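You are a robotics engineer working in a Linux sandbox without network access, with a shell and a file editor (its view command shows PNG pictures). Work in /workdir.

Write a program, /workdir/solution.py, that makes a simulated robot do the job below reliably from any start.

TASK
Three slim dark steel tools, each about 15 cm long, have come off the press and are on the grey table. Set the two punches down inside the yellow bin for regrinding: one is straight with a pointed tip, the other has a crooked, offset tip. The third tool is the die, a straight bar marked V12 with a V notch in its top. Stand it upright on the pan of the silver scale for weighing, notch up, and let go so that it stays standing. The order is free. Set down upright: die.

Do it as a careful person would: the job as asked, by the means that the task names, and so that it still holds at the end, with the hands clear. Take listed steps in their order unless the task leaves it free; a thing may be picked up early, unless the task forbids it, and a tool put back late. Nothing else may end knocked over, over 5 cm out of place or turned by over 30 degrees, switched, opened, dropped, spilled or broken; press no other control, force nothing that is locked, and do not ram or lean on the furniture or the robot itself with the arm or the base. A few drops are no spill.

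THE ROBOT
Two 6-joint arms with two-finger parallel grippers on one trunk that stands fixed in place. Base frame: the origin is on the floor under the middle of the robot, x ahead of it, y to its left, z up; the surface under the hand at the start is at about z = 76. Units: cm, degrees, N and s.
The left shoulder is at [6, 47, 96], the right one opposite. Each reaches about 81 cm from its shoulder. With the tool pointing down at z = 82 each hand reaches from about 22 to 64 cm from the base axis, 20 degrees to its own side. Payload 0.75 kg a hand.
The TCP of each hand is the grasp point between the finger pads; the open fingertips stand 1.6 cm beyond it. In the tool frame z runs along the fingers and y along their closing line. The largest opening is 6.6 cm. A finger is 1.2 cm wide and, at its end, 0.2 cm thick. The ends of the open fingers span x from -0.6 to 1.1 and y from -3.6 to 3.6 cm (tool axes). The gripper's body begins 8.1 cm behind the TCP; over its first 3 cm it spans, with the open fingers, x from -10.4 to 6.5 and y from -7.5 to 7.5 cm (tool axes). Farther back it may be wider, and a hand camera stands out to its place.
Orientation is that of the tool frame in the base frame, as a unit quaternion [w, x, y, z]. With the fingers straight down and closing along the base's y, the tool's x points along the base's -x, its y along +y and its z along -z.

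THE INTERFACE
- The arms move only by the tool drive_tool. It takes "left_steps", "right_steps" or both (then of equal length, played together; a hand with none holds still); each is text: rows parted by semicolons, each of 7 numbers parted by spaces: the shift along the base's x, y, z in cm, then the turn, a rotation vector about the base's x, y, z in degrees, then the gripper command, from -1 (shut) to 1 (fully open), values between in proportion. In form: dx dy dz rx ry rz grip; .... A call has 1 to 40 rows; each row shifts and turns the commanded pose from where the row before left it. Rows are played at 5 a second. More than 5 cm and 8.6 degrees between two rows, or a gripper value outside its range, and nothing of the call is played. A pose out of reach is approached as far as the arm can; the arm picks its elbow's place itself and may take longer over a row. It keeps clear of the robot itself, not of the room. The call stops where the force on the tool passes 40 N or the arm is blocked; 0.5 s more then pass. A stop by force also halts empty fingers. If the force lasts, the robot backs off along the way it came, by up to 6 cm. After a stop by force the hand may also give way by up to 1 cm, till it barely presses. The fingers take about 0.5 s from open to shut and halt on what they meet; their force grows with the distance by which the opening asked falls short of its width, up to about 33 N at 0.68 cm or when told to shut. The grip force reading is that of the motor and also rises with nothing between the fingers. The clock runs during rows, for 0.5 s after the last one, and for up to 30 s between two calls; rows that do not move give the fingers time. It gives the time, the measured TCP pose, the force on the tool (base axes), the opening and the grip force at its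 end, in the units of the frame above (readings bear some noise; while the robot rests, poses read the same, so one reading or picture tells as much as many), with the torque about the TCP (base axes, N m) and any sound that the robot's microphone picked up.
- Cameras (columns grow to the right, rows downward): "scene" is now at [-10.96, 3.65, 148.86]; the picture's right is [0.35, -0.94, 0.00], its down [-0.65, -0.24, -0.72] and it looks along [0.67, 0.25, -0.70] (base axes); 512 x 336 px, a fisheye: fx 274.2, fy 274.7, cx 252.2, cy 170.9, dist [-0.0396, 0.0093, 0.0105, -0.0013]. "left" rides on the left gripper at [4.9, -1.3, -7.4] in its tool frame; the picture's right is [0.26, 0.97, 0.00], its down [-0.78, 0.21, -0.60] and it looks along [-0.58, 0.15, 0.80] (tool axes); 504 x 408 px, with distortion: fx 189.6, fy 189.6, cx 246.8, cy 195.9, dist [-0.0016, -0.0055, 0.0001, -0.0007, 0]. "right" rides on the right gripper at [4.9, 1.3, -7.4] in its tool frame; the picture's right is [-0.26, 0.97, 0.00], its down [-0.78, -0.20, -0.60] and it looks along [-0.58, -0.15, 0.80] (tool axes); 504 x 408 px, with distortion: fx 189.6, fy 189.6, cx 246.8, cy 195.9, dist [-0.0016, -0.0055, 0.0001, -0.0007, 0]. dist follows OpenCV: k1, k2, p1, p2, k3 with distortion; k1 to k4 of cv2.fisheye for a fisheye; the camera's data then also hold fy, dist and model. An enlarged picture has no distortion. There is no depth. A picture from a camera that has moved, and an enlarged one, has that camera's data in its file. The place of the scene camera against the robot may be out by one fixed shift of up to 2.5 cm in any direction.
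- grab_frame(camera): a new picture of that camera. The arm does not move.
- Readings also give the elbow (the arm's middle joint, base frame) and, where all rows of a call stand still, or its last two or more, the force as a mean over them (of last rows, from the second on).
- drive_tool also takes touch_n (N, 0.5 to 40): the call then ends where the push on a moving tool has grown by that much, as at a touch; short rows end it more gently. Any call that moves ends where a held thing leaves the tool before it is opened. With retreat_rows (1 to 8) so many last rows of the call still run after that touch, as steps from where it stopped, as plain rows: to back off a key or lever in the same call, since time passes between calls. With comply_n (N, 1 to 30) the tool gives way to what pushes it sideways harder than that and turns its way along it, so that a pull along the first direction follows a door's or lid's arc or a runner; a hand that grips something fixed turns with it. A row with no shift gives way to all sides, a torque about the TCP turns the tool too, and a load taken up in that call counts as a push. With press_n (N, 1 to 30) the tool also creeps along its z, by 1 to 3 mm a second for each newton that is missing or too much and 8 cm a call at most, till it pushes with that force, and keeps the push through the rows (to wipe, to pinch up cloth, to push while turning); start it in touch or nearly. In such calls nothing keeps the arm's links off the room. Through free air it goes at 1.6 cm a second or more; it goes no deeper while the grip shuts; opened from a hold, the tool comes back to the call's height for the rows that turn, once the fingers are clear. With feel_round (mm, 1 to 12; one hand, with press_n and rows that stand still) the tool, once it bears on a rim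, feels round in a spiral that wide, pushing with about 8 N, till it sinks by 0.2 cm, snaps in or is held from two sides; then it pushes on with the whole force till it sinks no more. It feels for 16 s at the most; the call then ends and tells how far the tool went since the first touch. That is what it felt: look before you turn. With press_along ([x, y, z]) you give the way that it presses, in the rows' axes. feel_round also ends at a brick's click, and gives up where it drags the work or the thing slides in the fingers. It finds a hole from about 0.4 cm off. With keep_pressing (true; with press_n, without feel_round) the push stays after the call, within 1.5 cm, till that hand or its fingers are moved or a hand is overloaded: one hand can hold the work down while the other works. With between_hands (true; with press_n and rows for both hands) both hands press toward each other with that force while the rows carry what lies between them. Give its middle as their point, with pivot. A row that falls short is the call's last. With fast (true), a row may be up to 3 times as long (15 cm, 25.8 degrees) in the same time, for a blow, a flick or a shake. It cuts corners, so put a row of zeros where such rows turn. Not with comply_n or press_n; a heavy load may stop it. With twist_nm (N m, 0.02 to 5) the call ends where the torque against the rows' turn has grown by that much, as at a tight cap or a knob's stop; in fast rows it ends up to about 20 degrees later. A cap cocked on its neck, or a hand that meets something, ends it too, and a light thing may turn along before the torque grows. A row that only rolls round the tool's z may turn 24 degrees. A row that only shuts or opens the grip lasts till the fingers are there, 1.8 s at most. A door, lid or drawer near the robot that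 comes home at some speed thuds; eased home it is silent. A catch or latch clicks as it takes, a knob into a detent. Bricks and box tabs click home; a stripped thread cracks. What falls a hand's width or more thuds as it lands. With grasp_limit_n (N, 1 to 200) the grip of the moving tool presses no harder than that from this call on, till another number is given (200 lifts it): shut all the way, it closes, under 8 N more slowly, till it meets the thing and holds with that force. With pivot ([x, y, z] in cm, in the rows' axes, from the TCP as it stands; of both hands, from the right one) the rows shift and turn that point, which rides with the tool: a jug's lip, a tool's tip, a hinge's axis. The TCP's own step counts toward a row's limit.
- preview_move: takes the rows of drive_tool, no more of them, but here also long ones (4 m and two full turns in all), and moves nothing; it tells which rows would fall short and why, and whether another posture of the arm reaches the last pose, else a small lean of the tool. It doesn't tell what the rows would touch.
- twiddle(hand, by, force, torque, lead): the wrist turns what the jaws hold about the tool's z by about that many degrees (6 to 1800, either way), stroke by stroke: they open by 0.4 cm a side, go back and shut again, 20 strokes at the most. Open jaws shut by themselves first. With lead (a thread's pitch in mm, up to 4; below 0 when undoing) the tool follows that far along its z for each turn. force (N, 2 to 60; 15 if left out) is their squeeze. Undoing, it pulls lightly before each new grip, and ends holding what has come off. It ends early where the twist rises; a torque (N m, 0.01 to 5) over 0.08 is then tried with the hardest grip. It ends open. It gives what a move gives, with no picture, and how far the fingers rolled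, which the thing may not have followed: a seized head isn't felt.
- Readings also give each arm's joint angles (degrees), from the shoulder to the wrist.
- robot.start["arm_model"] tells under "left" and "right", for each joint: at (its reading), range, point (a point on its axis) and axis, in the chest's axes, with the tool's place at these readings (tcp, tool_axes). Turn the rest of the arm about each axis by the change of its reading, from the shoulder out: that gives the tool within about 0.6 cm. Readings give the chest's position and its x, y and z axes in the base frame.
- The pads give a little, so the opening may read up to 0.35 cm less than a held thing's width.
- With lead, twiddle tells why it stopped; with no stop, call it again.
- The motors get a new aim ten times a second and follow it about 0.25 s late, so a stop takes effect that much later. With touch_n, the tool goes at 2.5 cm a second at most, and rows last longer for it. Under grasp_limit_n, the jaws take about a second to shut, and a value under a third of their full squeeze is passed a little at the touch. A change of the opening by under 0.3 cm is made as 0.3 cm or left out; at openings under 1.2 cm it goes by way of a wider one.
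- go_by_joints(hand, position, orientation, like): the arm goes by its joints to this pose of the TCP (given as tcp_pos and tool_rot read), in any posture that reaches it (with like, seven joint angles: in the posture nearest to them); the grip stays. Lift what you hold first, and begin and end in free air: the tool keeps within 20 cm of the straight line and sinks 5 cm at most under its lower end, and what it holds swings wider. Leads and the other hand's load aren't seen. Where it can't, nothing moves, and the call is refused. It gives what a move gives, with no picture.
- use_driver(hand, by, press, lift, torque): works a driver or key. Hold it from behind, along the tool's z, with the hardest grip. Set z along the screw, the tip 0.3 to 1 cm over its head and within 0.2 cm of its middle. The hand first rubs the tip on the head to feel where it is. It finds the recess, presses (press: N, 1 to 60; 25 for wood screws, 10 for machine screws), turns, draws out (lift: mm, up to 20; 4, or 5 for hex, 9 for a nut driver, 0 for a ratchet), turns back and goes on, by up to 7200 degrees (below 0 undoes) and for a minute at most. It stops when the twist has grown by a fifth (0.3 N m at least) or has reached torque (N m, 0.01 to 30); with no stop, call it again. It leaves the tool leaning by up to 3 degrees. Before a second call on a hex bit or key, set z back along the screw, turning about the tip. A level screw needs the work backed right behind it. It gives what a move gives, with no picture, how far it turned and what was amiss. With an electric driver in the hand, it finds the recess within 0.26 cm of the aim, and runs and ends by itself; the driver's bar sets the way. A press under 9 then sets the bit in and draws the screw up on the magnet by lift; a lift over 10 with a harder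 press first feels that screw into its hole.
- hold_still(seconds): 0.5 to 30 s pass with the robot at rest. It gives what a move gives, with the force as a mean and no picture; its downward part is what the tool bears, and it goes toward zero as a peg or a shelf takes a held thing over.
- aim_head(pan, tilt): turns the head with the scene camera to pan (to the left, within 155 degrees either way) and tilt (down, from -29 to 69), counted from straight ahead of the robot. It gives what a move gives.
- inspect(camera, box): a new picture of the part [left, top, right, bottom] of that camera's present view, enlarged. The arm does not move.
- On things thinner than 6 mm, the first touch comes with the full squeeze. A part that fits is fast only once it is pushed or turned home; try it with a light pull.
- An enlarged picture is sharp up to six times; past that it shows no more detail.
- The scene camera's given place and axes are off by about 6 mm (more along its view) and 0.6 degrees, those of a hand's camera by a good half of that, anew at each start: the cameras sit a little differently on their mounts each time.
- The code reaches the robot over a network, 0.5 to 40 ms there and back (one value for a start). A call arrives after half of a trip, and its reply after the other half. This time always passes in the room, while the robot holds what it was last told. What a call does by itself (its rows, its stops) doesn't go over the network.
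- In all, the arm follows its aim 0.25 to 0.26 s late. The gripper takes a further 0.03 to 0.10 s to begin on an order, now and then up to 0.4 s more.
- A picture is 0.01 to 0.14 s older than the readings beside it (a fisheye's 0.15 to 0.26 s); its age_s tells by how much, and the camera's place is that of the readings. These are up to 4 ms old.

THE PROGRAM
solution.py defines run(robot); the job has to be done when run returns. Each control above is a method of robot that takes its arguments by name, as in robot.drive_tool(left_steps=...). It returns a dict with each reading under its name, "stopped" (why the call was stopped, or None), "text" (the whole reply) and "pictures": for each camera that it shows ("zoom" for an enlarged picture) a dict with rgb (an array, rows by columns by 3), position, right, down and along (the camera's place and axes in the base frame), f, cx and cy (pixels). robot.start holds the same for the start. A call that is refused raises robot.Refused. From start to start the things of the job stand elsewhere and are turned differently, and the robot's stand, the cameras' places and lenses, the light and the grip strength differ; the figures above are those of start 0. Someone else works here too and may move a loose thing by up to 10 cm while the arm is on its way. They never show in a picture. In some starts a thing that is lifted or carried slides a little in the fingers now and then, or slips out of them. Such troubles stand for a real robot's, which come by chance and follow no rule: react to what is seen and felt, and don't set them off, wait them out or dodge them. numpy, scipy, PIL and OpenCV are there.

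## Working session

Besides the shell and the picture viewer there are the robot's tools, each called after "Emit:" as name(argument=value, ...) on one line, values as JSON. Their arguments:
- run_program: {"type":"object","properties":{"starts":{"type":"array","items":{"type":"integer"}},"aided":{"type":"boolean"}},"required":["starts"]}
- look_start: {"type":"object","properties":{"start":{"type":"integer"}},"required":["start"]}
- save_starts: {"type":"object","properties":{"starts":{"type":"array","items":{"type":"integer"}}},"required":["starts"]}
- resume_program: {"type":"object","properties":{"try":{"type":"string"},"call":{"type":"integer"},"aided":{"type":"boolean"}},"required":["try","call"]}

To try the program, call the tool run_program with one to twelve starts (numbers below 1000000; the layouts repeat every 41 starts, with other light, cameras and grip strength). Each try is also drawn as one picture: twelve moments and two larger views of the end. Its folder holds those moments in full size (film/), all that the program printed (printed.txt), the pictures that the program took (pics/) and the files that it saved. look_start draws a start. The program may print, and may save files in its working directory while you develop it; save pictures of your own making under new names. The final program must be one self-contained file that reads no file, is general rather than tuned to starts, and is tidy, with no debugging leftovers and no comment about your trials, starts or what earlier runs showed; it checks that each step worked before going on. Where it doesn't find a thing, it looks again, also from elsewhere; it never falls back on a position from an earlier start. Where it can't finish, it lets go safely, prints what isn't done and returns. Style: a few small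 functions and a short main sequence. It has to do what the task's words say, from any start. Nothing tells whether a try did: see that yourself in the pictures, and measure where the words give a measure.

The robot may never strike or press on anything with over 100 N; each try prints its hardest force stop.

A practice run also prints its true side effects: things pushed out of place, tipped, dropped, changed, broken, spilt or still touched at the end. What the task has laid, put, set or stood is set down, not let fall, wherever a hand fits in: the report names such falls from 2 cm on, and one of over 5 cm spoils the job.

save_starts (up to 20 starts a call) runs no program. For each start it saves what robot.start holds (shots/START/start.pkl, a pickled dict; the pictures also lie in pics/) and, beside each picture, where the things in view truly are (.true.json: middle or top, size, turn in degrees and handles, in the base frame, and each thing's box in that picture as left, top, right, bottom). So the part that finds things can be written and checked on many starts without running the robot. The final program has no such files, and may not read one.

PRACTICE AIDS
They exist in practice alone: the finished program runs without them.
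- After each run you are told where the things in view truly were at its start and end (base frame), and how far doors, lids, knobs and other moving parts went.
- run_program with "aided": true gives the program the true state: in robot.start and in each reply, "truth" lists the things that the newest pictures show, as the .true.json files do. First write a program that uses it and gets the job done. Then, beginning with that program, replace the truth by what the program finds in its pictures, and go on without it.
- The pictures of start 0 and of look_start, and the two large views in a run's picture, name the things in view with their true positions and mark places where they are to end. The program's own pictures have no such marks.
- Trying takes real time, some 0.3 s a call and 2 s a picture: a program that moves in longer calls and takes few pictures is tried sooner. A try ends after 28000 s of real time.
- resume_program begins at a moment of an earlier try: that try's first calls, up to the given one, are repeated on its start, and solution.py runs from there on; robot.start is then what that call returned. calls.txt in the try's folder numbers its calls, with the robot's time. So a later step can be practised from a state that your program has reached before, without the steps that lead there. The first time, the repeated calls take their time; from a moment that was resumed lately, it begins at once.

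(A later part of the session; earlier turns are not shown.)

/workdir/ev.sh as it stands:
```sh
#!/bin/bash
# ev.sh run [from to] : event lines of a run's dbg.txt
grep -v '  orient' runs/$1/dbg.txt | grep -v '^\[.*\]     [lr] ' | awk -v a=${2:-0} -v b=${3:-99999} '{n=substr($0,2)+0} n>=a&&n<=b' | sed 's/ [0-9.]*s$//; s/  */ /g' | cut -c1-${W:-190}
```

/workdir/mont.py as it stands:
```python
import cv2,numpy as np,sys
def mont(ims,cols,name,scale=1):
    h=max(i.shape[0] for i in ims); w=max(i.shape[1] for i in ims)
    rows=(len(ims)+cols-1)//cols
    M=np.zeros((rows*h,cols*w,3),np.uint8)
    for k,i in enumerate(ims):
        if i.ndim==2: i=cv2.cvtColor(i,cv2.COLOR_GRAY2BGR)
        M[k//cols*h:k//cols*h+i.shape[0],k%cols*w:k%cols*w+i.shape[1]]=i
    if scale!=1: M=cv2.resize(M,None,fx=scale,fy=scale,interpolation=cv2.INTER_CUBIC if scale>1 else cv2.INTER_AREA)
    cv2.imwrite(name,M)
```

```bash
cd /workdir && ./ev.sh 015_start24 30 330 | grep -v "die_on_pan\|carry_to"
```

```text
[ 30 18.0] search_for True 0.75 offset punch at [ 31.4 -14.3 76.7] az -89 lean 90.0 low 76.00 | TRUE [31.5, -14.0, 76.7] yaw -171.0 tilt 90 low 76.0
[ 30 18.0] >> pick right die 
[ 36 48.0] look_at True 0.60 [0.6, 0.73] die at [ 27.8 -28.3 83.5] az -14 lean 0.0 low 76.00 ax [-0. 0.] | TRUE [28.2, -28.6, 83.5] yaw 79.0 tilt 0 low 76.0 [ 0.2 -0.2 0.4 -2.2 1.2 2.2]
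[ 42 52.3] look_at True 0.65 [0.65, 0.73] die at [ 27.8 -28.1 83.5] az -14 lean 0.0 low 76.00 ax [-0. 0.] | TRUE [28.2, -28.6, 83.5] yaw 79.0 tilt 0 low 76.0 [ 0.1 -0.1 0.2 -1.6 1.1 2.7]
[ 46 60.9] >> stand_on_pan right
[ 46 60.9] DROP on purpose
[ 47 65.1] !! TROUBLE the die left the fingers
[ 47 65.1] !! TROUBLE the die left the fingers
[ 53 72.6] search_for False 0.39 die none
[ 66 75.0] search_for True 0.75 die at [ 30.4 -32.6 83.5] az 154 lean 0.0 low 76.00 ax [-0. 0.] | TRUE [31.0, -32.8, 83.5] yaw 66.0 tilt 0 low 76.0
[ 66 75.0] >> pick right die 
[ 72 93.9] look_at True 0.66 [0.66] die at [ 33.6 -35.1 83.5] az 151 lean 0.0 low 76.00 ax [-0. -0.] | TRUE [31.0, -32.8, 83.5] yaw 66.0 tilt 0 low 76.0 [-0.1 0.4 0.5 -1.7 -2. 1.2]
[ 72 93.9] !! TROUBLE the die has been moved
[ 72 93.9] >> pick right die 
[ 79 107.5] look_at True 0.60 [0.6] die at [ 30.5 -32.4 83.5] az 151 lean 0.0 low 76.00 ax [-0. 0.] | TRUE [31.0, -32.8, 83.5] yaw 66.0 tilt 0 low 76.0 [-0.2 0. 0.5 -1.9 1.3 2.2]
[ 79 107.5] !! TROUBLE the die has been moved
[ 79 107.5] >> pick right die 
[ 85 112.3] look_at False 0.49 [] die none [ 0.1 -0.2 0.5 -1.6 1.5 2.7]
[ 85 112.3] !! TROUBLE the die is not where it was
[ 90 119.0] search_for False 0.45 die none
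[101 119.0] search_for True 0.64 die at [ 29.9 -32.6 83.5] az 145 lean 0.0 low 76.00 ax [0. 0.] | TRUE [31.0, -32.8, 83.5] yaw 66.0 tilt 0 low 76.0
[101 119.0] >> pick right die 
[108 141.4] look_at True 0.68 [0.68] die at [ 28.5 -31.6 83.5] az 148 lean 0.0 low 76.00 ax [0. 0.] | TRUE [31.0, -32.8, 83.5] yaw 66.0 tilt 0 low 76.0 [ 0.3 -0.1 0. 1.8 2.1 -0.1]
[113 144.5] look_at True 0.70 [0.7] die at [ 30.4 -34.1 83.5] az 139 lean 0.0 low 76.00 ax [0. 0.] | TRUE [31.0, -32.8, 83.5] yaw 66.0 tilt 0 low 76.0 [-0.3 0.2 0.9 -1.4 -1. 1.5]
[113 144.5] !! TROUBLE the die has been moved
[113 144.5] >> pick right die 
[120 157.8] look_at True 0.64 [0.64] die at [ 30.6 -32.5 83.5] az 152 lean 0.0 low 76.00 ax [0. 0.] | TRUE [31.0, -32.8, 83.5] yaw 66.0 tilt 0 low 76.0 [-0.1 -0.2 0.4 -1.2 1.3 3.1]
[125 161.4] look_at True 0.63 [0.63, 0.72] die at [ 30.6 -32.3 83.5] az 154 lean 0.0 low 76.00 ax [-0. 0.] | TRUE [31.0, -32.8, 83.5] yaw 66.0 tilt 0 low 76.0 [-0.1 -0.1 0.3 -1.3 1.2 2.8]
[128 168.6] >> stand_on_pan right
[139 182.7] look_at_load 0.80 0.71 [0.78, 0.63, 0.69] die at [ 66. -15.4 88.9] az 34 lean 9.1 low 81.35 ax [1.4 8.9] | TRUE [64.8, -15.5, 89.0] yaw -51.0 tilt 9 low 81.3 [-0. 0.1 -0.3 -2.4 -
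[145 189.7] look_at_load 0.82 0.81 [0.78, 0.66, 0.71] die at [ 66.7 -12.1 86.7] az 35 lean 0.4 low 79.18 ax [ 0.3 -0.3] | TRUE [65.4, -12.2, 86.9] yaw -51.0 tilt 1 low 79.4 [ 0. 0.1 -0.4 -1.
[151 193.3] look_at_load 0.80 0.79 [0.78, 0.66, 0.66] die at [ 66.7 -12.2 85.5] az 35 lean 0.2 low 77.97 ax [ 0. -0.2] | TRUE [65.4, -12.2, 85.6] yaw -51.0 tilt 1 low 78.1 [ 0. 0.1 -0.4 -1.8
[152 196.4] >> let_go right 
[160 213.2] search_for True 0.70 die at [ 65.8 -12.2 85.3] az -144 lean 0.0 low 77.77 ax [-0. 0.] | TRUE [65.3, -12.1, 85.3] yaw -51.0 tilt 0 low 77.8
[160 213.2] >> pick left straight punch 
[166 225.0] look_at True 0.68 [0.68, 0.8] straight punch at [36.2 30.9 76.7] az 90 lean 90.0 low 76.00 | TRUE [36.0, 31.0, 76.7] yaw -90.0 tilt 90 low 76.0 [-0.3 -0.1 0.1 5.3 -1.7 -0.6]
[171 228.4] look_at True 0.74 [0.74, 0.76] straight punch at [36.6 30.6 76.7] az 90 lean 90.0 low 76.00 | TRUE [36.0, 31.0, 76.7] yaw -90.0 tilt 90 low 76.0 [-0.3 0.1 -0.1 4.7 -1.2 -1.1]
[175 237.9] >> lay_in_bin left
[175 237.9] DROP on purpose
[176 246.5] !! TROUBLE the straight punch left the fingers
[176 246.5] >> punch_in_bin straight punch
[181 250.8] look_in_bin 0.0
[194 261.1] search_for True 0.77 straight punch at [28.4 20.1 76.7] az 70 lean 90.0 low 76.00 | TRUE [28.4, 20.3, 76.7] yaw -110.0 tilt 90 low 76.0
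[194 261.1] >> pick left straight punch 
[201 277.9] look_at True 0.66 [0.66, 0.78] straight punch at [28.3 19.9 76.7] az 70 lean 90.0 low 76.00 | TRUE [28.4, 20.3, 76.7] yaw -110.0 tilt 90 low 76.0 [-0.1 -0. -0.3 1.9 -2.2 -0.5]
[206 281.1] look_at True 0.70 [0.7, 0.79] straight punch at [28.7 19.9 76.7] az 70 lean 90.0 low 76.00 | TRUE [28.4, 20.3, 76.7] yaw -110.0 tilt 90 low 76.0 [-0.1 -0.2 -0.1 5.6 -1.7 -1.2]
[210 290.4] >> lay_in_bin left
[215 297.5] look_at_load 0.80 0.78 [0.64, 0.81] straight punch at [38. 4.6 97.9] az 22 lean 49.5 low 92.15 | TRUE [37.5, 4.0, 98.2] yaw -5.0 tilt 130 low 92.3 [-0.1 -0.2 -0.3 -0.2 -5.1 -0.3]
[221 302.5] look_at_load 0.80 0.75 [0.64, 0.82] straight punch at [36. 4.2 85.2] az 14 lean 50.9 low 79.68 | TRUE [35.7, 3.7, 85.2] yaw 11.0 tilt 128 low 79.8 [-0. -0. -0.4 -1. -4. -1.1]
[226 308.6] look_at_load 0.70 0.69 [0.68, 0.61] straight punch at [37.6 5.1 79.7] az 14 lean 71.1 low 76.42 | TRUE [37.2, 4.6, 79.6] yaw 17.0 tilt 109 low 76.4 [-0. -0. -0.3 0.5 -3.4 -1.1]
[226 308.6] >> let_go left 
[229 314.5] >> punch_in_bin straight punch
[234 318.7] look_in_bin 31.75
[234 318.7] >> pick right offset punch 
[242 344.0] look_at False 0.50 [] offset punch none [-0.1 0.1 0. -1. -0. 3.2]
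[242 344.0] !! TROUBLE the offset punch is not where it was
[242 344.0] >> punch_in_bin offset punch
[249 362.6] look_in_bin 31.75
[264 374.1] search_for True 0.76 offset punch at [ 31.6 -13.8 76.7] az -89 lean 90.0 low 76.00 | TRUE [31.5, -14.0, 76.7] yaw -171.0 tilt 90 low 76.0
[264 374.1] >> pick right offset punch 
[270 395.6] look_at False 0.52 [] offset punch none [-0.1 0. -0.2 -1.2 -0.1 2.9]
[270 395.6] !! TROUBLE the offset punch is not where it was
[270 395.6] >> punch_in_bin offset punch
[277 414.1] look_in_bin 32.0
[292 425.6] search_for True 0.76 offset punch at [ 31.5 -13.7 76.7] az -89 lean 90.0 low 76.00 | TRUE [31.5, -14.0, 76.7] yaw -171.0 tilt 90 low 76.0
[292 425.6] >> pick right offset punch 
[298 445.4] look_at False 0.49 [] offset punch none [-0.2 0.1 -0.2 -0.7 -0.4 3. ]
[298 445.4] !! TROUBLE the offset punch is not where it was
[298 445.4] >> punch_in_bin offset punch
[305 464.2] look_in_bin 31.5
[320 475.7] search_for True 0.75 offset punch at [ 31.6 -14.1 76.7] az -89 lean 90.0 low 76.00 | TRUE [31.5, -14.0, 76.7] yaw -171.0 tilt 90 low 76.0
[320 475.7] >> pick right offset punch 
[327 498.8] look_at True 0.62 [0.62, 0.77] offset punch at [ 31.4 -13.9 76.7] az -90 lean 90.0 low 76.00 | TRUE [31.5, -14.0, 76.7] yaw -171.0 tilt 90 low 76.0 [-0. 0. 0.1 -1. -0.1 2.9]
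```

```bash
cd /workdir && python3 - <<'E'
import cv2,numpy as np
from mont import mont
r=lambda p:cv2.imread('runs/'+p)
a=r('015_start23/o131_look_at_load.jpg')
ims=[a[:,512*i:512*i+512] for i in range(3)]
ims+=[r('015_start23/o1047_look_at.jpg')[:,:512],r('015_start24/o327_look_at.jpg')[:,:512],r('015_start24/o072_look_at.jpg')[:,:512]]
mont(ims,3,'v/a.png')
E
```

```text
(no output)
```

View /workdir/v/a.png

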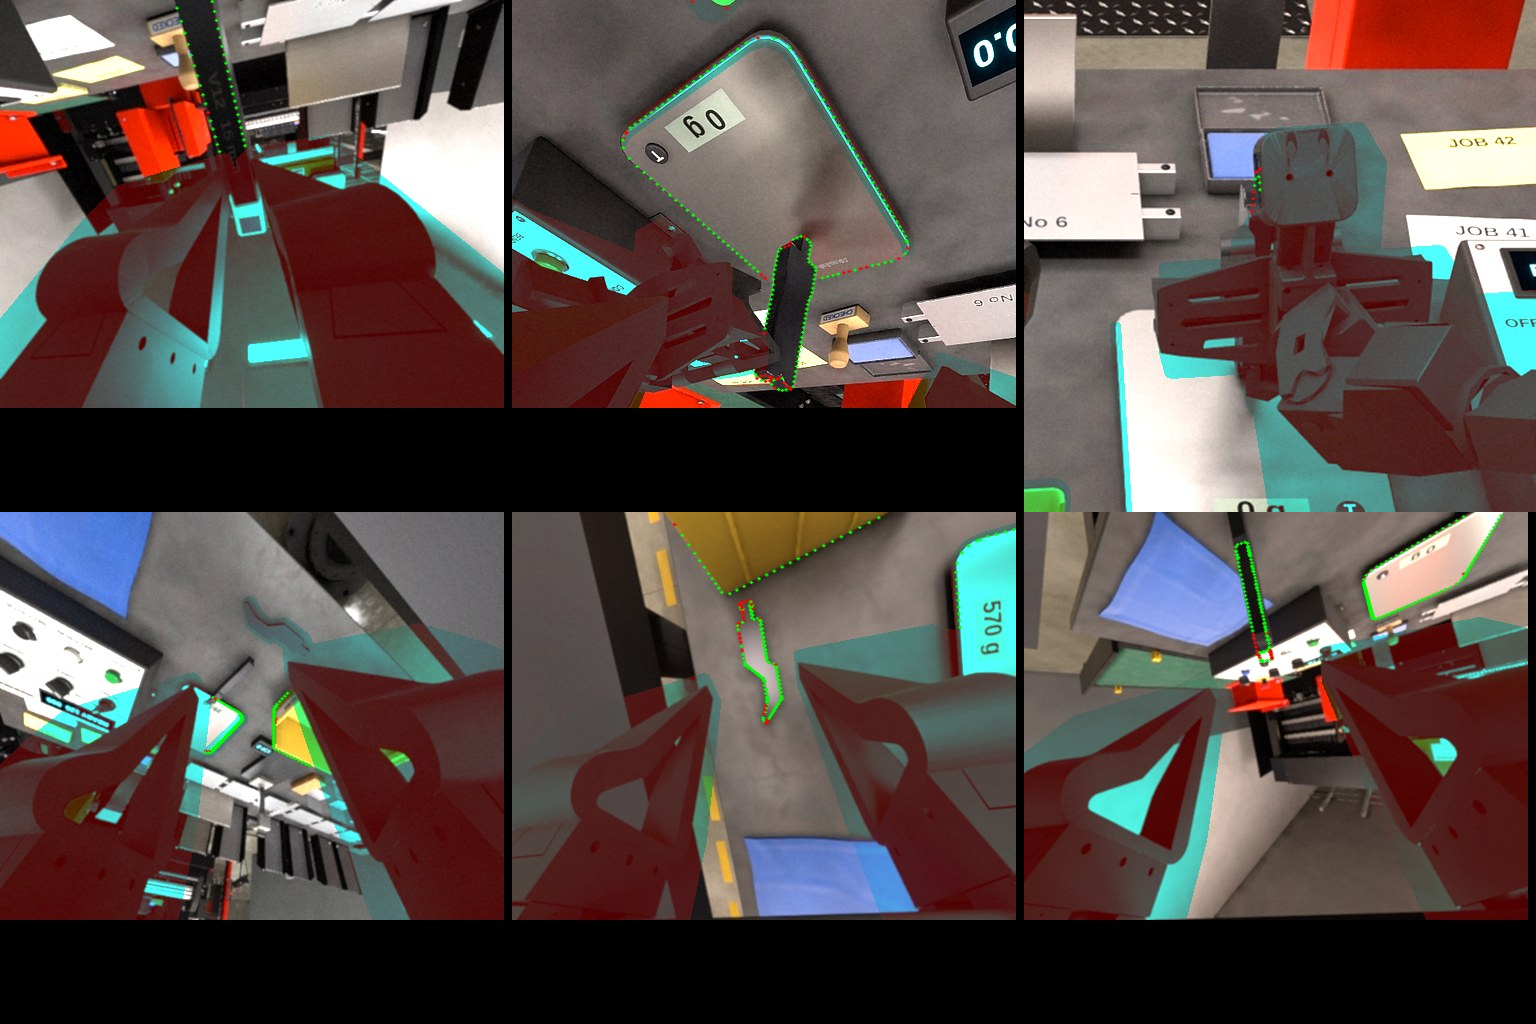

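```bash
cd /workdir && grep '^\[\( 9[0-9]\|1[0-3][0-9]\)' runs/015_start23/dbg.txt | sed 's/  */ /g' | cut -c1-260 | grep -v '>>' | head -50; grep -h orient runs/014_start{6,8,15,20}/dbg.txt | awk 'NF>28' | sed 's/  */ /g' | sed -n '2p;3p;7p;8p;12p;13p;17p'
```

```text
[ 92 121.7] orient 0.74 0.86 0.33 0.61 head [ 0.4 -1.1 -0.5 -0.2 -0.6 0. ] [-0.1 0. 0.1 1.6 -2.9 -4. ]
[ 96 121.7] orient 0.75 0.85 0.00 0.53 0.01 0.65 head [ 0.6 -1.2 -0.5 -0.2 -0.6 0.2] [-0.4 -0.4 0.7 2.1 -1.9 2.5] [ 0.3 0.4 -0.2 0.8 -2.5 -4.1]
[ 97 121.7] look_at_load 0.46 0.40 [0.64, 0.23, 0.31] die at [ 52.8 -22.3 90.7] az 28 lean 1.5 low 83.15 ax [-1.4 0.5] | TRUE [53.2, -21.6, 90.6] yaw -60.0 tilt 11 low 82.9 [-0.1 -0.3 1. 1.5 -1.2 3. ] [ 0.1 0.4 -0.2 0.8 -2.5 -4.2] 1.9s
[ 98 127.2] r 12 d [13.5 6.3 -0.4 0.3 1.5 21.8] at [ 64.4 -16.2 95.4] q [ 72. 58. 31. -70.] F [-21. -7. -4.] w 1.47 29.0 
[ 99 128.4] l 3 d [0. 0. 0. 0. 0. 0.] at [ 48.5 3.2 101.2] q [70. 1. 45. 3.] F [-7. 7. -0.] w 6.6 0.1 
[100 129.1] l 1 d [-0.2 -0.8 0.8 0.2 -0.6 0.9] at [ 48.3 2.5 101.9] q [68. -1. 46. 7.] F [-13. 15. -6.] w 6.6 0.0 
[103 129.1] orient 0.74 0.83 0.15 0.67 head [ 0.5 -1. -0.4 -0.2 -0.5 0.1] [-0. -0. -0. 1.7 -2.8 -4.1]
[107 129.1] orient 0.75 0.83 0.00 0.52 0.00 0.71 head [ 0.2 -1.1 -0.4 -0.3 -0.5 0. ] [ 0. -0.2 -0.1 -0.9 -0.4 3.7] [ 0.1 0.2 -0.2 0.9 -2.3 -4.6]
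[108 129.1] look_at_load 0.83 0.81 [0.7, 0.76, 0.75] die at [ 65.2 -15.6 88.2] az 50 lean 16.0 low 80.76 ax [10. 12.2] | TRUE [64.4, -15.0, 88.2] yaw -36.0 tilt 16 low 80.5 [-0. -0.1 -0.2 -1.2 -0.8 3.9] [ 0. 0.1 -0.3 0.9 -2.5 -4.5] 2.0s
[109 134.9] r 14 d [ -1.8 0.8 1.6 6.6 -14.1 -49.8] at [ 62.8 -15.5 96.9] q [ 82. 81. -37. -65.] F [-15. -13. -2.] w 1.47 29.5 
[110 136.0] l 3 d [0. 0. 0. 0. 0. 0.] at [ 48.4 2.4 101.9] q [67. -2. 47. 7.] F [-13. 15. -5.] w 6.6 0.1 
[111 136.7] l 1 d [-0.1 -0. 0.1 0. -0.3 -0.1] at [ 48.4 2.3 102. ] q [67. -2. 46. 6.] F [ 5. -4. 4.] w 6.6 0.0 
[114 136.7] orient 0.75 0.80 0.14 0.68 head [ 0.4 -1. -0.4 -0.2 -0.5 0. ] [-0.1 -0. -0. 1.6 -2.7 -4.3]
[118 136.7] orient 0.76 0.82 0.00 0.00 0.00 0.72 head [ 0.3 -1.3 -0.4 -0.2 -0.5 0. ] [-0. 0. -0. -1.9 0.4 2.7] [ 0. 0.1 -0.2 0.9 -2.4 -4.7]
[119 136.7] look_at_load 0.69 0.43 [0.65, 0.65, 0.26] die at [ 68. -15.7 89.5] az 6 lean 5.1 low 81.95 ax [ 4.4 -2.5] | TRUE [65.7, -14.0, 90.3] yaw -86.0 tilt 1 low 82.8 [-0.3 -0.1 0. 1. 0.4 3.8] [ 0.2 0.1 -0.2 0.9 -2.4 -4.6] 2.1s
[120 143.1] r 16 d [ 0.4 -0.2 -3.5 -2.5 -4.4 0. ] at [ 63.2 -15.6 94. ] q [ 84. 68. -41. -54.] F [2. 1. 2.] w 1.47 29.0 
[124 143.1] orient 0.77 0.79 0.00 0.00 0.00 0.71 head [ 0.7 -1.6 -0.4 0.1 -0.3 0. ] [ 0. -0. 0. 0.6 0.4 3.1] [-0. 0.1 -0.1 1. -2.2 -4.7]
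[125 143.1] look_at_load 0.65 0.64 [0.54, 0.65, 0.16] die at [ 68.5 -16.2 86.5] az 8 lean 1.4 low 78.93 ax [ 1.1 -0.9] | TRUE [66.5, -14.4, 87.1] yaw -86.0 tilt 5 low 79.5 [ 0.2 -0.1 0.1 0.6 0.8 2.6] [-0.1 0.1 -0. 1.1 -2.2 -4.7] 1.8s
[126 146.7] r 6 d [ 0.1 -0.1 -1.3 -0.9 -1.1 0. ] at [ 63.3 -15.8 92.5] q [ 84. 65. -43. -51.] F [-3. -3. 2.] w 1.47 28.9 
[130 146.7] orient 0.77 0.81 0.00 0.00 0.02 0.71 head [ 0.7 -1.7 -0.3 0.1 -0.3 0. ] [ 0. -0. 0. 0.4 0.7 2.1] [-0. 0. -0.1 1. -2.3 -4.6]
[131 146.7] look_at_load 0.71 0.71 [0.65, 0.66, 0.22] die at [ 68.7 -16.4 85.3] az 4 lean 1.1 low 77.75 ax [-0.6 0.9] | TRUE [66.7, -14.7, 85.8] yaw -86.0 tilt 6 low 78.1 [-0.3 -0. -0.1 0.6 0.4 3.1] [ 0.2 0. -0.1 1. -2.2 -4.6] 2.1s
[132 149.6] r 1 d [ 0. 0. -0.1 0. 0. 0. ] at [ 63.3 -15.8 92.4] q [ 84. 65. -43. -51.] F [-2. -3. 2.] w 1.47 28.8 
[133 151.1] r 3 d [0. 0. 0. 0. 0. 0.] at [ 63.4 -15.8 92.6] q [ 84. 64. -43. -50.] F [ 1. -0. -1.] w 6.6 0.1 
[134 154.0] r 12 d [-10.8 -0.7 2. -0. 0.6 -0. ] at [ 52.8 -16.4 93.7] q [106. 66. -53. -44.] F [12. 10. -8.] w 6.6 0.1 
[135 156.5] r 31 d [-20.5 -30.6 12.4 -49.3 57.2 35.1] at [ 42. -23.2 104.1] q [ 117. 169. -29. -175.] F [ 8. 6. -4.] w 6.6 0.0 
[136 163.2] l 31 d [-16.6 44.6 4.1 36.4 13.7 1.5] at [ 31.9 46.7 106.6] q [108. -1. 91. -39.] F [11. -0. 4.] w 6.6 0.1 
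[1000 720.0] orient 0.76 0.83 0.00 0.00 head [ 0.6 -0.6 -0.1 -0.1 -0.3 0. ] [ 0. 0. 0. -0. -1.7 -5. ]
[1001 720.0] look_at_load 0.70 0.70 [0.61, 0.6] straight punch at [38.9 7.6 79.7] az 95 lean 71.8 low 76.57 | TRUE [38.8, 7.4, 79.6] yaw 102.0 tilt 108 low 76.4 [-0. 0. 0.1 -0.2 -1.6 -5.4] 1.4s
[1002 722.8] l 3 d [0. 0. 0. 0. 0. 0.] at [38.6 10.2 81.5] q [ 80. 2. 62. 147.] F [-4. 3. 1.] w 3.55 0.0 
[1003 724.3] l 5 d [ 0. -0.1 4.1 -0.1 -0.2 0. ] at [38.3 10.5 83.8] q [ 79. 2. 68. 148.] F [-2. 0. -9.] w 3.55 0.0 
[1004 726.0] l 6 d [ 0. 0. 17.1 -2.2 -2. 0. ] at [ 38.9 9.9 100.9] q [ 58. 2. 93. 148.] F [ 0. 0. -8.] w 3.55 0.0 
[1005 727.0] r 23 d [-17.8 -28. 3.9 -10.6 26.8 3.6] at [ 48.4 -19.6 101.8] q [ 80. 162. -66. -175.] F [14. 11. 4.] w 6.58 0.1 
[1006 728.3] l 3 d [0. 0. 0. 0. 0. 0.] at [ 39. 9.9 101.2] q [ 58. 2. 93. 148.] F [ 7. -7. -2.] w 6.6 0.1 
[1007 730.8] l 10 d [ -0.5 1.3 -1.6 -17.7 3.9 -35.2] at [ 38.7 11.2 100.5] q [ 71. 22. 84. 103.] F [ 13. -10. 5.] w 6.6 0.2 
[1010 730.8] orient 0.75 0.85 0.75 0.66 head [ 0.8 -0.4 -0.1 -0.2 -0.3 0.1] [-0.1 -0.1 0.2 -0.9 -3.3 -4.5]
[1010 730.8] look_in_bin 32.25
[1011 750.7] l 40 d [ -6.7 33.4 5.3 -4.1 -14.4 -111.3] at [ 32. 44.5 106.6] q [107. -1. 93. -40.] F [ 3. -1. -2.] w 6.6 0.0 
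[1012 751.8] l 3 d [0.1 2.5 0. 0. 0. 5.6] at [ 32.1 47. 106.6] q [107. -1. 93. -40.] F [11. -1. 4.] w 6.6 0.1 
[1013 752.9] r 3 d [0. 0. 0. 0. 0. 0.] at [ 48.2 -19.6 102.1] q [ 80. 162. -66. -175.] F [-0. -1. -3.] w 5.38 0.0 
[1014 756.0] r 35 d [ -16.3 2.1 -12.3 31.6 25.7 -135. ] at [ 44.1 -22.2 102.3] q [ 63. 175. -99. -120.] F [7. 7. 3.] w 5.38 0.1 
[1017 756.0] orient 0.78 0.84 0.00 0.20 head [ 1.1 -0.6 -0.1 -0.1 -0.3 -0. ] [-0.1 0.1 -0. -1.3 -1.7 2. ]
[1018 756.0] look_at False 0.30 [] offset punch none [ 0. -0.1 -0.5 -2.6 -1.8 2.8] 1.2s
[1018 756.0] !! TROUBLE the offset punch is not where it was
[1019 759.8] r 30 d [-12.1 -24.7 4.2 6.4 6.9 67.9] at [ 35.6 -27.9 104.3] q [ 92. 175. -90. -172.] F [14. 10. 5.] w 5.38 0.0 
[1020 760.9] l 3 d [0. 0. 0. 0. 0. 0.] at [ 32. 47. 106.6] q [107. -1. 93. -40.] F [ 7. -0. 2.] w 6.6 0.0 
[1021 769.5] l 40 d [ 5.7 -34.4 -5.3 6.7 11.2 92.4] at [ 37.4 12.9 101.3] q [68. 18. 93. 92.] F [-16. 12. -5.] w 6.6 0.1 
[1022 770.6] l 3 d [ 1.3 -1.4 -1.9 -1.1 1.1 12.7] at [39. 11.3 99.9] q [ 69. 20. 86. 102.] F [ 2. -3. 7.] w 6.6 0.0 
[1025 770.6] orient 0.75 0.84 0.75 0.62 head [ 0.9 -0.4 -0. -0.2 -0.3 0.1] [ 0. -0. 0.3 -1. -3. -4.6]
[1025 770.6] look_in_bin 32.25
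[1026 772.2] r 3 d [0. 0. 0. 0. 0. 0.] at [ 35.4 -28. 104.3] q [ 93. 175. -90. -172.] F [8. 5. 1.] w 5.38 0.1 
[ 50 60.7] orient 0.79 0.80 0.00 0.61 0.00 0.69 head [-2.4 1.1 -0.5 -1.2 -0.3 0.2] [-0.1 -0.5 -0.8 -2.7 3.3 3. ] [ 0.1 0.5 -0.2 -0.8 -0.6 0.2]
[ 56 66.9] orient 0.79 0.82 0.00 0.64 0.00 0.71 head [-2.5 0.6 -0.6 -1. -0.4 0.1] [-0.2 -0.1 -1.1 -3.7 3. 2.6] [ 0.2 0.1 -0.3 -0.9 -0.7 0.1]
[ 51 65.4] orient 0.73 0.87 0.00 0.67 0.00 0.66 head [-2.6 -0. -0.4 -0.3 -0.5 -0.1] [ 0.2 -0.5 0.2 -0.8 -1.3 -1.8] [-0.1 0.6 0.1 -4.1 1.2 1.4]
[ 57 70.4] orient 0.73 0.87 0.00 0.75 0.00 0.65 head [-2.7 0.2 -0.4 -0.3 -0.5 -0. ] [ 0.2 -0.8 0.2 -0.1 -0.8 -0.9] [-0.3 0.8 0.2 -3.9 1.2 1.5]
[ 51 58.2] orient 0.75 0.86 0.00 0.23 0.30 0.66 head [ 0.1 0. -1.1 -0.4 -0.6 0. ] [-0.4 0. -0.7 -3.8 2.8 1.8] [ 0.3 0.3 -0.2 -0.8 0.1 0.1]
[ 57 63.7] orient 0.75 0.86 0.00 0.33 0.30 0.68 head [ 0.2 -0.4 -1.1 -0.4 -0.6 0.1] [-0.7 0.1 1.4 -2.9 4.8 1.8] [ 0.5 -0. -0.3 -0.9 0.2 0.1]
[ 17 8.8] orient 0.71 0.80 0.73 0.62 0.69 0.82 head [-1.3 0.9 -1.8 -0.3 -0.9 -0. ] [-0.1 -0.2 -0.4 -1.2 1.7 -3.5] [ 0.5 -0. -0.1 1.2 0.6 2.2]
```

```bash
cd /workdir
grep '^\[ \(7[6-9]\|8[0-9]\)' runs/015_start23/dbg.txt | sed 's/  */ /g' | cut -c1-200 | grep -v orient; for s in 25 26; do W=170 ./ev.sh 015_start$s 40 200 | grep -v "die_on_pan\|carry_to\|>>" | grep -v "look_at_load.*punch"; echo; done
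```

```text
[ 76 88.8] r 4 d [-0.1 0.2 -2.2 -0.4 0.1 0.1] at [ 39.8 -33.8 80.1] q [119. 2. 40. -74.] F [ 2. -1. 6.] w 6.6 0.0 
[ 77 93.2] r 19 d [ 0. 0. -2.8 0. 0. 0. ] at [ 39.9 -33.8 77.8] q [119. 2. 36. -74.] F [-1. -0. 3.] w 6.53 0.0 STOP stopped in row 19 (right hand): the force on the tool changed by as much as was aske
[ 78 94.7] r 3 d [0. 0. 0. 0. 0. 0.] at [ 39.9 -33.8 77.8] q [119. 2. 36. -75.] F [2. 2. 2.] w 1.48 29.2 
[ 79 96.8] r 8 d [0. 0. 5.5 0. 0. 0. ] at [ 39.2 -34.1 81.6] q [118. 1. 45. -74.] F [ 2. -0. -17.] w 1.48 29.0 
[ 79 96.8] >> swing_plumb right
[ 80 105.0] r 38 d [ -0.4 8.3 12.2 47. -6.4 -36.6] at [ 39.7 -25.4 95.5] q [133. 72. 27. -95.] F [ 0. -2. 2.] w 1.48 28.3 
[ 81 107.1] r 8 d [0. 0. 0. 0. 0. 0.] at [ 39.6 -25.4 95.3] q [133. 72. 27. -95.] F [-3. -1. -0.] w 1.5 8.6 
[ 82 109.2] r 8 d [0. 0. 0. 0. 0. 0.] at [ 39.7 -25.3 95.4] q [134. 73. 27. -96.] F [-0. -0. 1.] w 1.47 29.0 
[ 86 109.2] look_at_load 0.69 0.66 [0.66, 0.6] die at [ 39.9 -25.5 88.1] az 54 lean 21.5 low 80.85 ax [ 9.4 18.7] | TRUE [39.6, -24.8, 88.6] yaw -31.0 tilt 22 low 80.9 [ 0. 0.3 -0.2 0.3 -0.9 3.5] 1.3s
[ 86 109.2] >> stand_on_pan right
[ 86 109.2] >> carry_to_pan right left
[ 87 113.9] r 21 d [ 23.3 9.6 1.8 11.6 -17.1 -54.4] at [ 50.9 -22.9 96.4] q [ 119. 173. 5. -174.] F [-13. -8. -5.] w 1.47 28.5 
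[ 88 115.0] l 3 d [0. 0. 0. 0. 0. 0.] at [ 32. 47. 106.5] q [108. 1. 92. -46.] F [ 1. 0. -0.] w 6.6 0.1 
[ 89 121.7] l 31 d [ 16.5 -44. -4.8 -35.7 -13.1 3.7] at [ 48.4 3.3 101.1] q [70. 1. 45. 3.] F [-13. 14. -3.] w 6.6 0.0 
[ 41 50.3] look_at True 0.72 [0.72, 0.71] die at [ 42.6 -13.9 83.5] az -87 lean 0.0 low 75.99 ax [-0. 0.] | TRUE [42.6, -14.3, 83.5] yaw -175.0 tilt 0 low 76.0 [-0. 0.1 0
[ 44 57.9] DROP on purpose
[ 45 61.8] !! TROUBLE the die left the fingers
[ 45 61.8] !! TROUBLE the die left the fingers
[ 51 68.9] search_for False 0.41 die none
[ 64 71.7] search_for True 0.71 die at [ 45.7 -18.2 83.5] az -106 lean 0.0 low 76.00 ax [-0. -0.] | TRUE [45.3, -18.1, 83.5] yaw 178.0 tilt 0 low 76.0
[ 70 85.7] look_at True 0.76 [0.76, 0.64] die at [ 45.5 -17.7 83.5] az -95 lean 0.0 low 76.00 ax [-0. -0.] | TRUE [45.3, -18.1, 83.5] yaw 178.0 tilt 0 low 76.0 [ 0. -0.1 
[ 75 89.1] look_at True 0.80 [0.8, 0.6] die at [ 45.4 -17.7 83.5] az -97 lean 0.0 low 75.99 ax [-0. 0.] | TRUE [45.3, -18.1, 83.5] yaw 178.0 tilt 0 low 76.0 [-0.1 0. 0.6 
[ 90 108.7] look_at_load 0.77 0.71 [0.77, 0.52, 0.71] die at [ 64.6 -11.1 91.3] az -153 lean 2.6 low 83.79 ax [-2.4 1.1] | TRUE [64.0, -11.3, 91.4] yaw 121.0 tilt 2 low 8
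[ 96 114.4] look_at_load 0.80 0.76 [0.78, 0.59, 0.71] die at [ 63.9 -10.6 89. ] az -153 lean 0.8 low 81.48 ax [-0.7 -0.4] | TRUE [63.2, -10.8, 89.1] yaw 121.0 tilt 1 low 
[102 118.6] look_at_load 0.83 0.83 [0.77, 0.66, 0.72] die at [ 63.5 -10.9 86.4] az -153 lean 0.7 low 78.90 ax [0.7 0.1] | TRUE [62.9, -11.0, 86.6] yaw 121.0 tilt 1 low 79
[108 122.5] look_at_load 0.83 0.81 [0.77, 0.69, 0.66] die at [ 63.7 -10.8 85.3] az -153 lean 0.2 low 77.80 ax [ 0.1 -0.2] | TRUE [63.1, -10.9, 85.4] yaw 121.0 tilt 0 low 
[117 142.2] search_for True 0.72 die at [ 63.1 -10.9 85.3] az -152 lean 0.0 low 77.76 ax [-0. 0.] | TRUE [63.1, -10.8, 85.3] yaw 121.0 tilt 0 low 77.8
[123 154.0] look_at True 0.76 [0.76, 0.84] straight punch at [35.4 36.2 76.7] az 90 lean 90.0 low 76.00 | TRUE [36.0, 36.0, 76.7] yaw -90.0 tilt 90 low 76.0 [ 0.1 -0. 0.3
[128 157.3] look_at True 0.74 [0.74] straight punch at [32.7 41.6 76.7] az 93 lean 90.0 low 76.00 | TRUE [33.3, 41.6, 76.7] yaw -86.0 tilt 90 low 76.0 [ 0. 0.1 -0.6 0.9 -
[128 157.3] !! TROUBLE the straight punch has been moved
[134 164.6] look_at True 0.70 [0.7, 0.83] straight punch at [32.7 41.6 76.7] az 94 lean 90.0 low 76.00 | TRUE [33.3, 41.6, 76.7] yaw -86.0 tilt 90 low 76.0 [-0.1 0. 0.1 1
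[139 168.0] look_at True 0.73 [0.73, 0.84] straight punch at [32.7 41.4 76.7] az 94 lean 90.0 low 76.00 | TRUE [33.3, 41.6, 76.7] yaw -86.0 tilt 90 low 76.0 [-0. 0.1 -0.1
[143 177.7] DROP on purpose
[144 184.6] !! TROUBLE the straight punch left the fingers
[149 191.5] look_in_bin 0.25
[161 200.2] search_for True 0.76 straight punch at [39.3 34.8 76.7] az 65 lean 90.0 low 76.00 | TRUE [39.2, 34.4, 76.7] yaw 88.0 tilt 90 low 76.0
[167 214.6] look_at True 0.68 [0.68, 0.76] straight punch at [38.5 35. 76.7] az 65 lean 90.0 low 76.00 | TRUE [39.2, 34.4, 76.7] yaw 88.0 tilt 90 low 76.0 [ 0.1 -0.1 0.3 
[172 217.8] look_at True 0.69 [0.69, 0.79] straight punch at [38.5 34.8 76.7] az 65 lean 90.0 low 76.00 | TRUE [39.2, 34.4, 76.7] yaw 88.0 tilt 90 low 76.0 [-0. 0.1 -0.2 

[ 45 53.0] look_at True 0.76 [0.76] die at [45.1 -7.8 83.5] az -35 lean 0.0 low 76.00 ax [0. 0.] | TRUE [44.8, -7.7, 83.5] yaw 60.0 tilt 0 low 76.0 [-0.1 -0.1 -0.3 1.6 -0
[ 49 61.2] DROP on purpose
[ 62 82.8] look_at_load 0.59 0.54 [0.71, 0.25, 0.67] die at [ 62.9 -12.3 91.4] az 33 lean 4.6 low 83.87 ax [-3.4 -3. ] | TRUE [63.4, -12.0, 90.0] yaw 130.0 tilt 5 low 82.
[ 68 88.2] look_at_load 0.52 0.51 [0.71, 0.11, 0.72] die at [ 62.8 -12.5 88. ] az 37 lean 4.4 low 80.40 ax [ 4.2 -1.2] | TRUE [62.3, -13.0, 87.6] yaw 130.0 tilt 5 low 79.
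[ 74 93.0] look_at_load 0.56 0.54 [0.79, 0.05, 0.71] die at [ 64.5 -12.5 85.7] az 34 lean 1.1 low 78.20 ax [ 1. -0.3] | TRUE [63.7, -13.4, 86.0] yaw 130.0 tilt 1 low 78.5
[ 80 96.1] look_at_load 0.59 0.58 [0.79, 0.12, 0.73] die at [ 65.1 -12.6 84.8] az 34 lean 0.7 low 77.24 ax [ 0.6 -0.4] | TRUE [64.1, -13.5, 85.3] yaw 130.0 tilt 1 low 77.
[ 89 115.3] search_for True 0.77 die at [ 64.5 -13.5 85.3] az -142 lean 0.0 low 77.79 ax [-0. 0.] | TRUE [64.1, -13.4, 85.3] yaw 130.0 tilt 0 low 77.8
[ 94 127.1] look_in_bin 0.0
[107 136.9] search_for False 0.53 straight punch none
[111 145.4] search_for False 0.28 straight punch none
[115 150.7] search_for False 0.35 straight punch none
[120 164.3] search_for False 0.28 straight punch none
[124 169.4] search_for True 0.64 straight punch at [36.2 35.5 76.7] az 90 lean 90.0 low 76.00 | TRUE [36.0, 36.0, 76.7] yaw -90.0 tilt 90 low 76.0
[131 181.0] look_at True 0.69 [0.69, 0.8] straight punch at [36.6 35.4 76.8] az 90 lean 90.0 low 76.00 | TRUE [36.0, 36.0, 76.7] yaw -90.0 tilt 90 low 76.0 [-0.1 0. -0.2 
[136 184.2] look_at True 0.65 [0.65, 0.81] straight punch at [36.7 35.4 76.8] az 90 lean 90.0 low 76.00 | TRUE [36.0, 36.0, 76.7] yaw -90.0 tilt 90 low 76.0 [-0.1 -0. -0.
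[140 193.9] DROP on purpose
[141 203.4] !! TROUBLE the straight punch left the fingers
[146 211.5] look_in_bin 0.0
[160 221.4] search_for False 0.46 straight punch none
[164 229.2] search_for False 0.23 straight punch none
[168 234.4] search_for False 0.35 straight punch none
[173 247.5] search_for False 0.33 straight punch none
[177 252.3] search_for False 0.30 straight punch none
[182 260.6] search_for False 0.36 straight punch none
[186 265.3] search_for True 0.58 straight punch at [ 72. -10.4 76.8] az 26 lean 90.0 low 76.00 | TRUE [24.4, 22.3, 89.2] yaw -17.0 tilt 90 low 88.5
[193 283.2] look_in_bin 0.0
```

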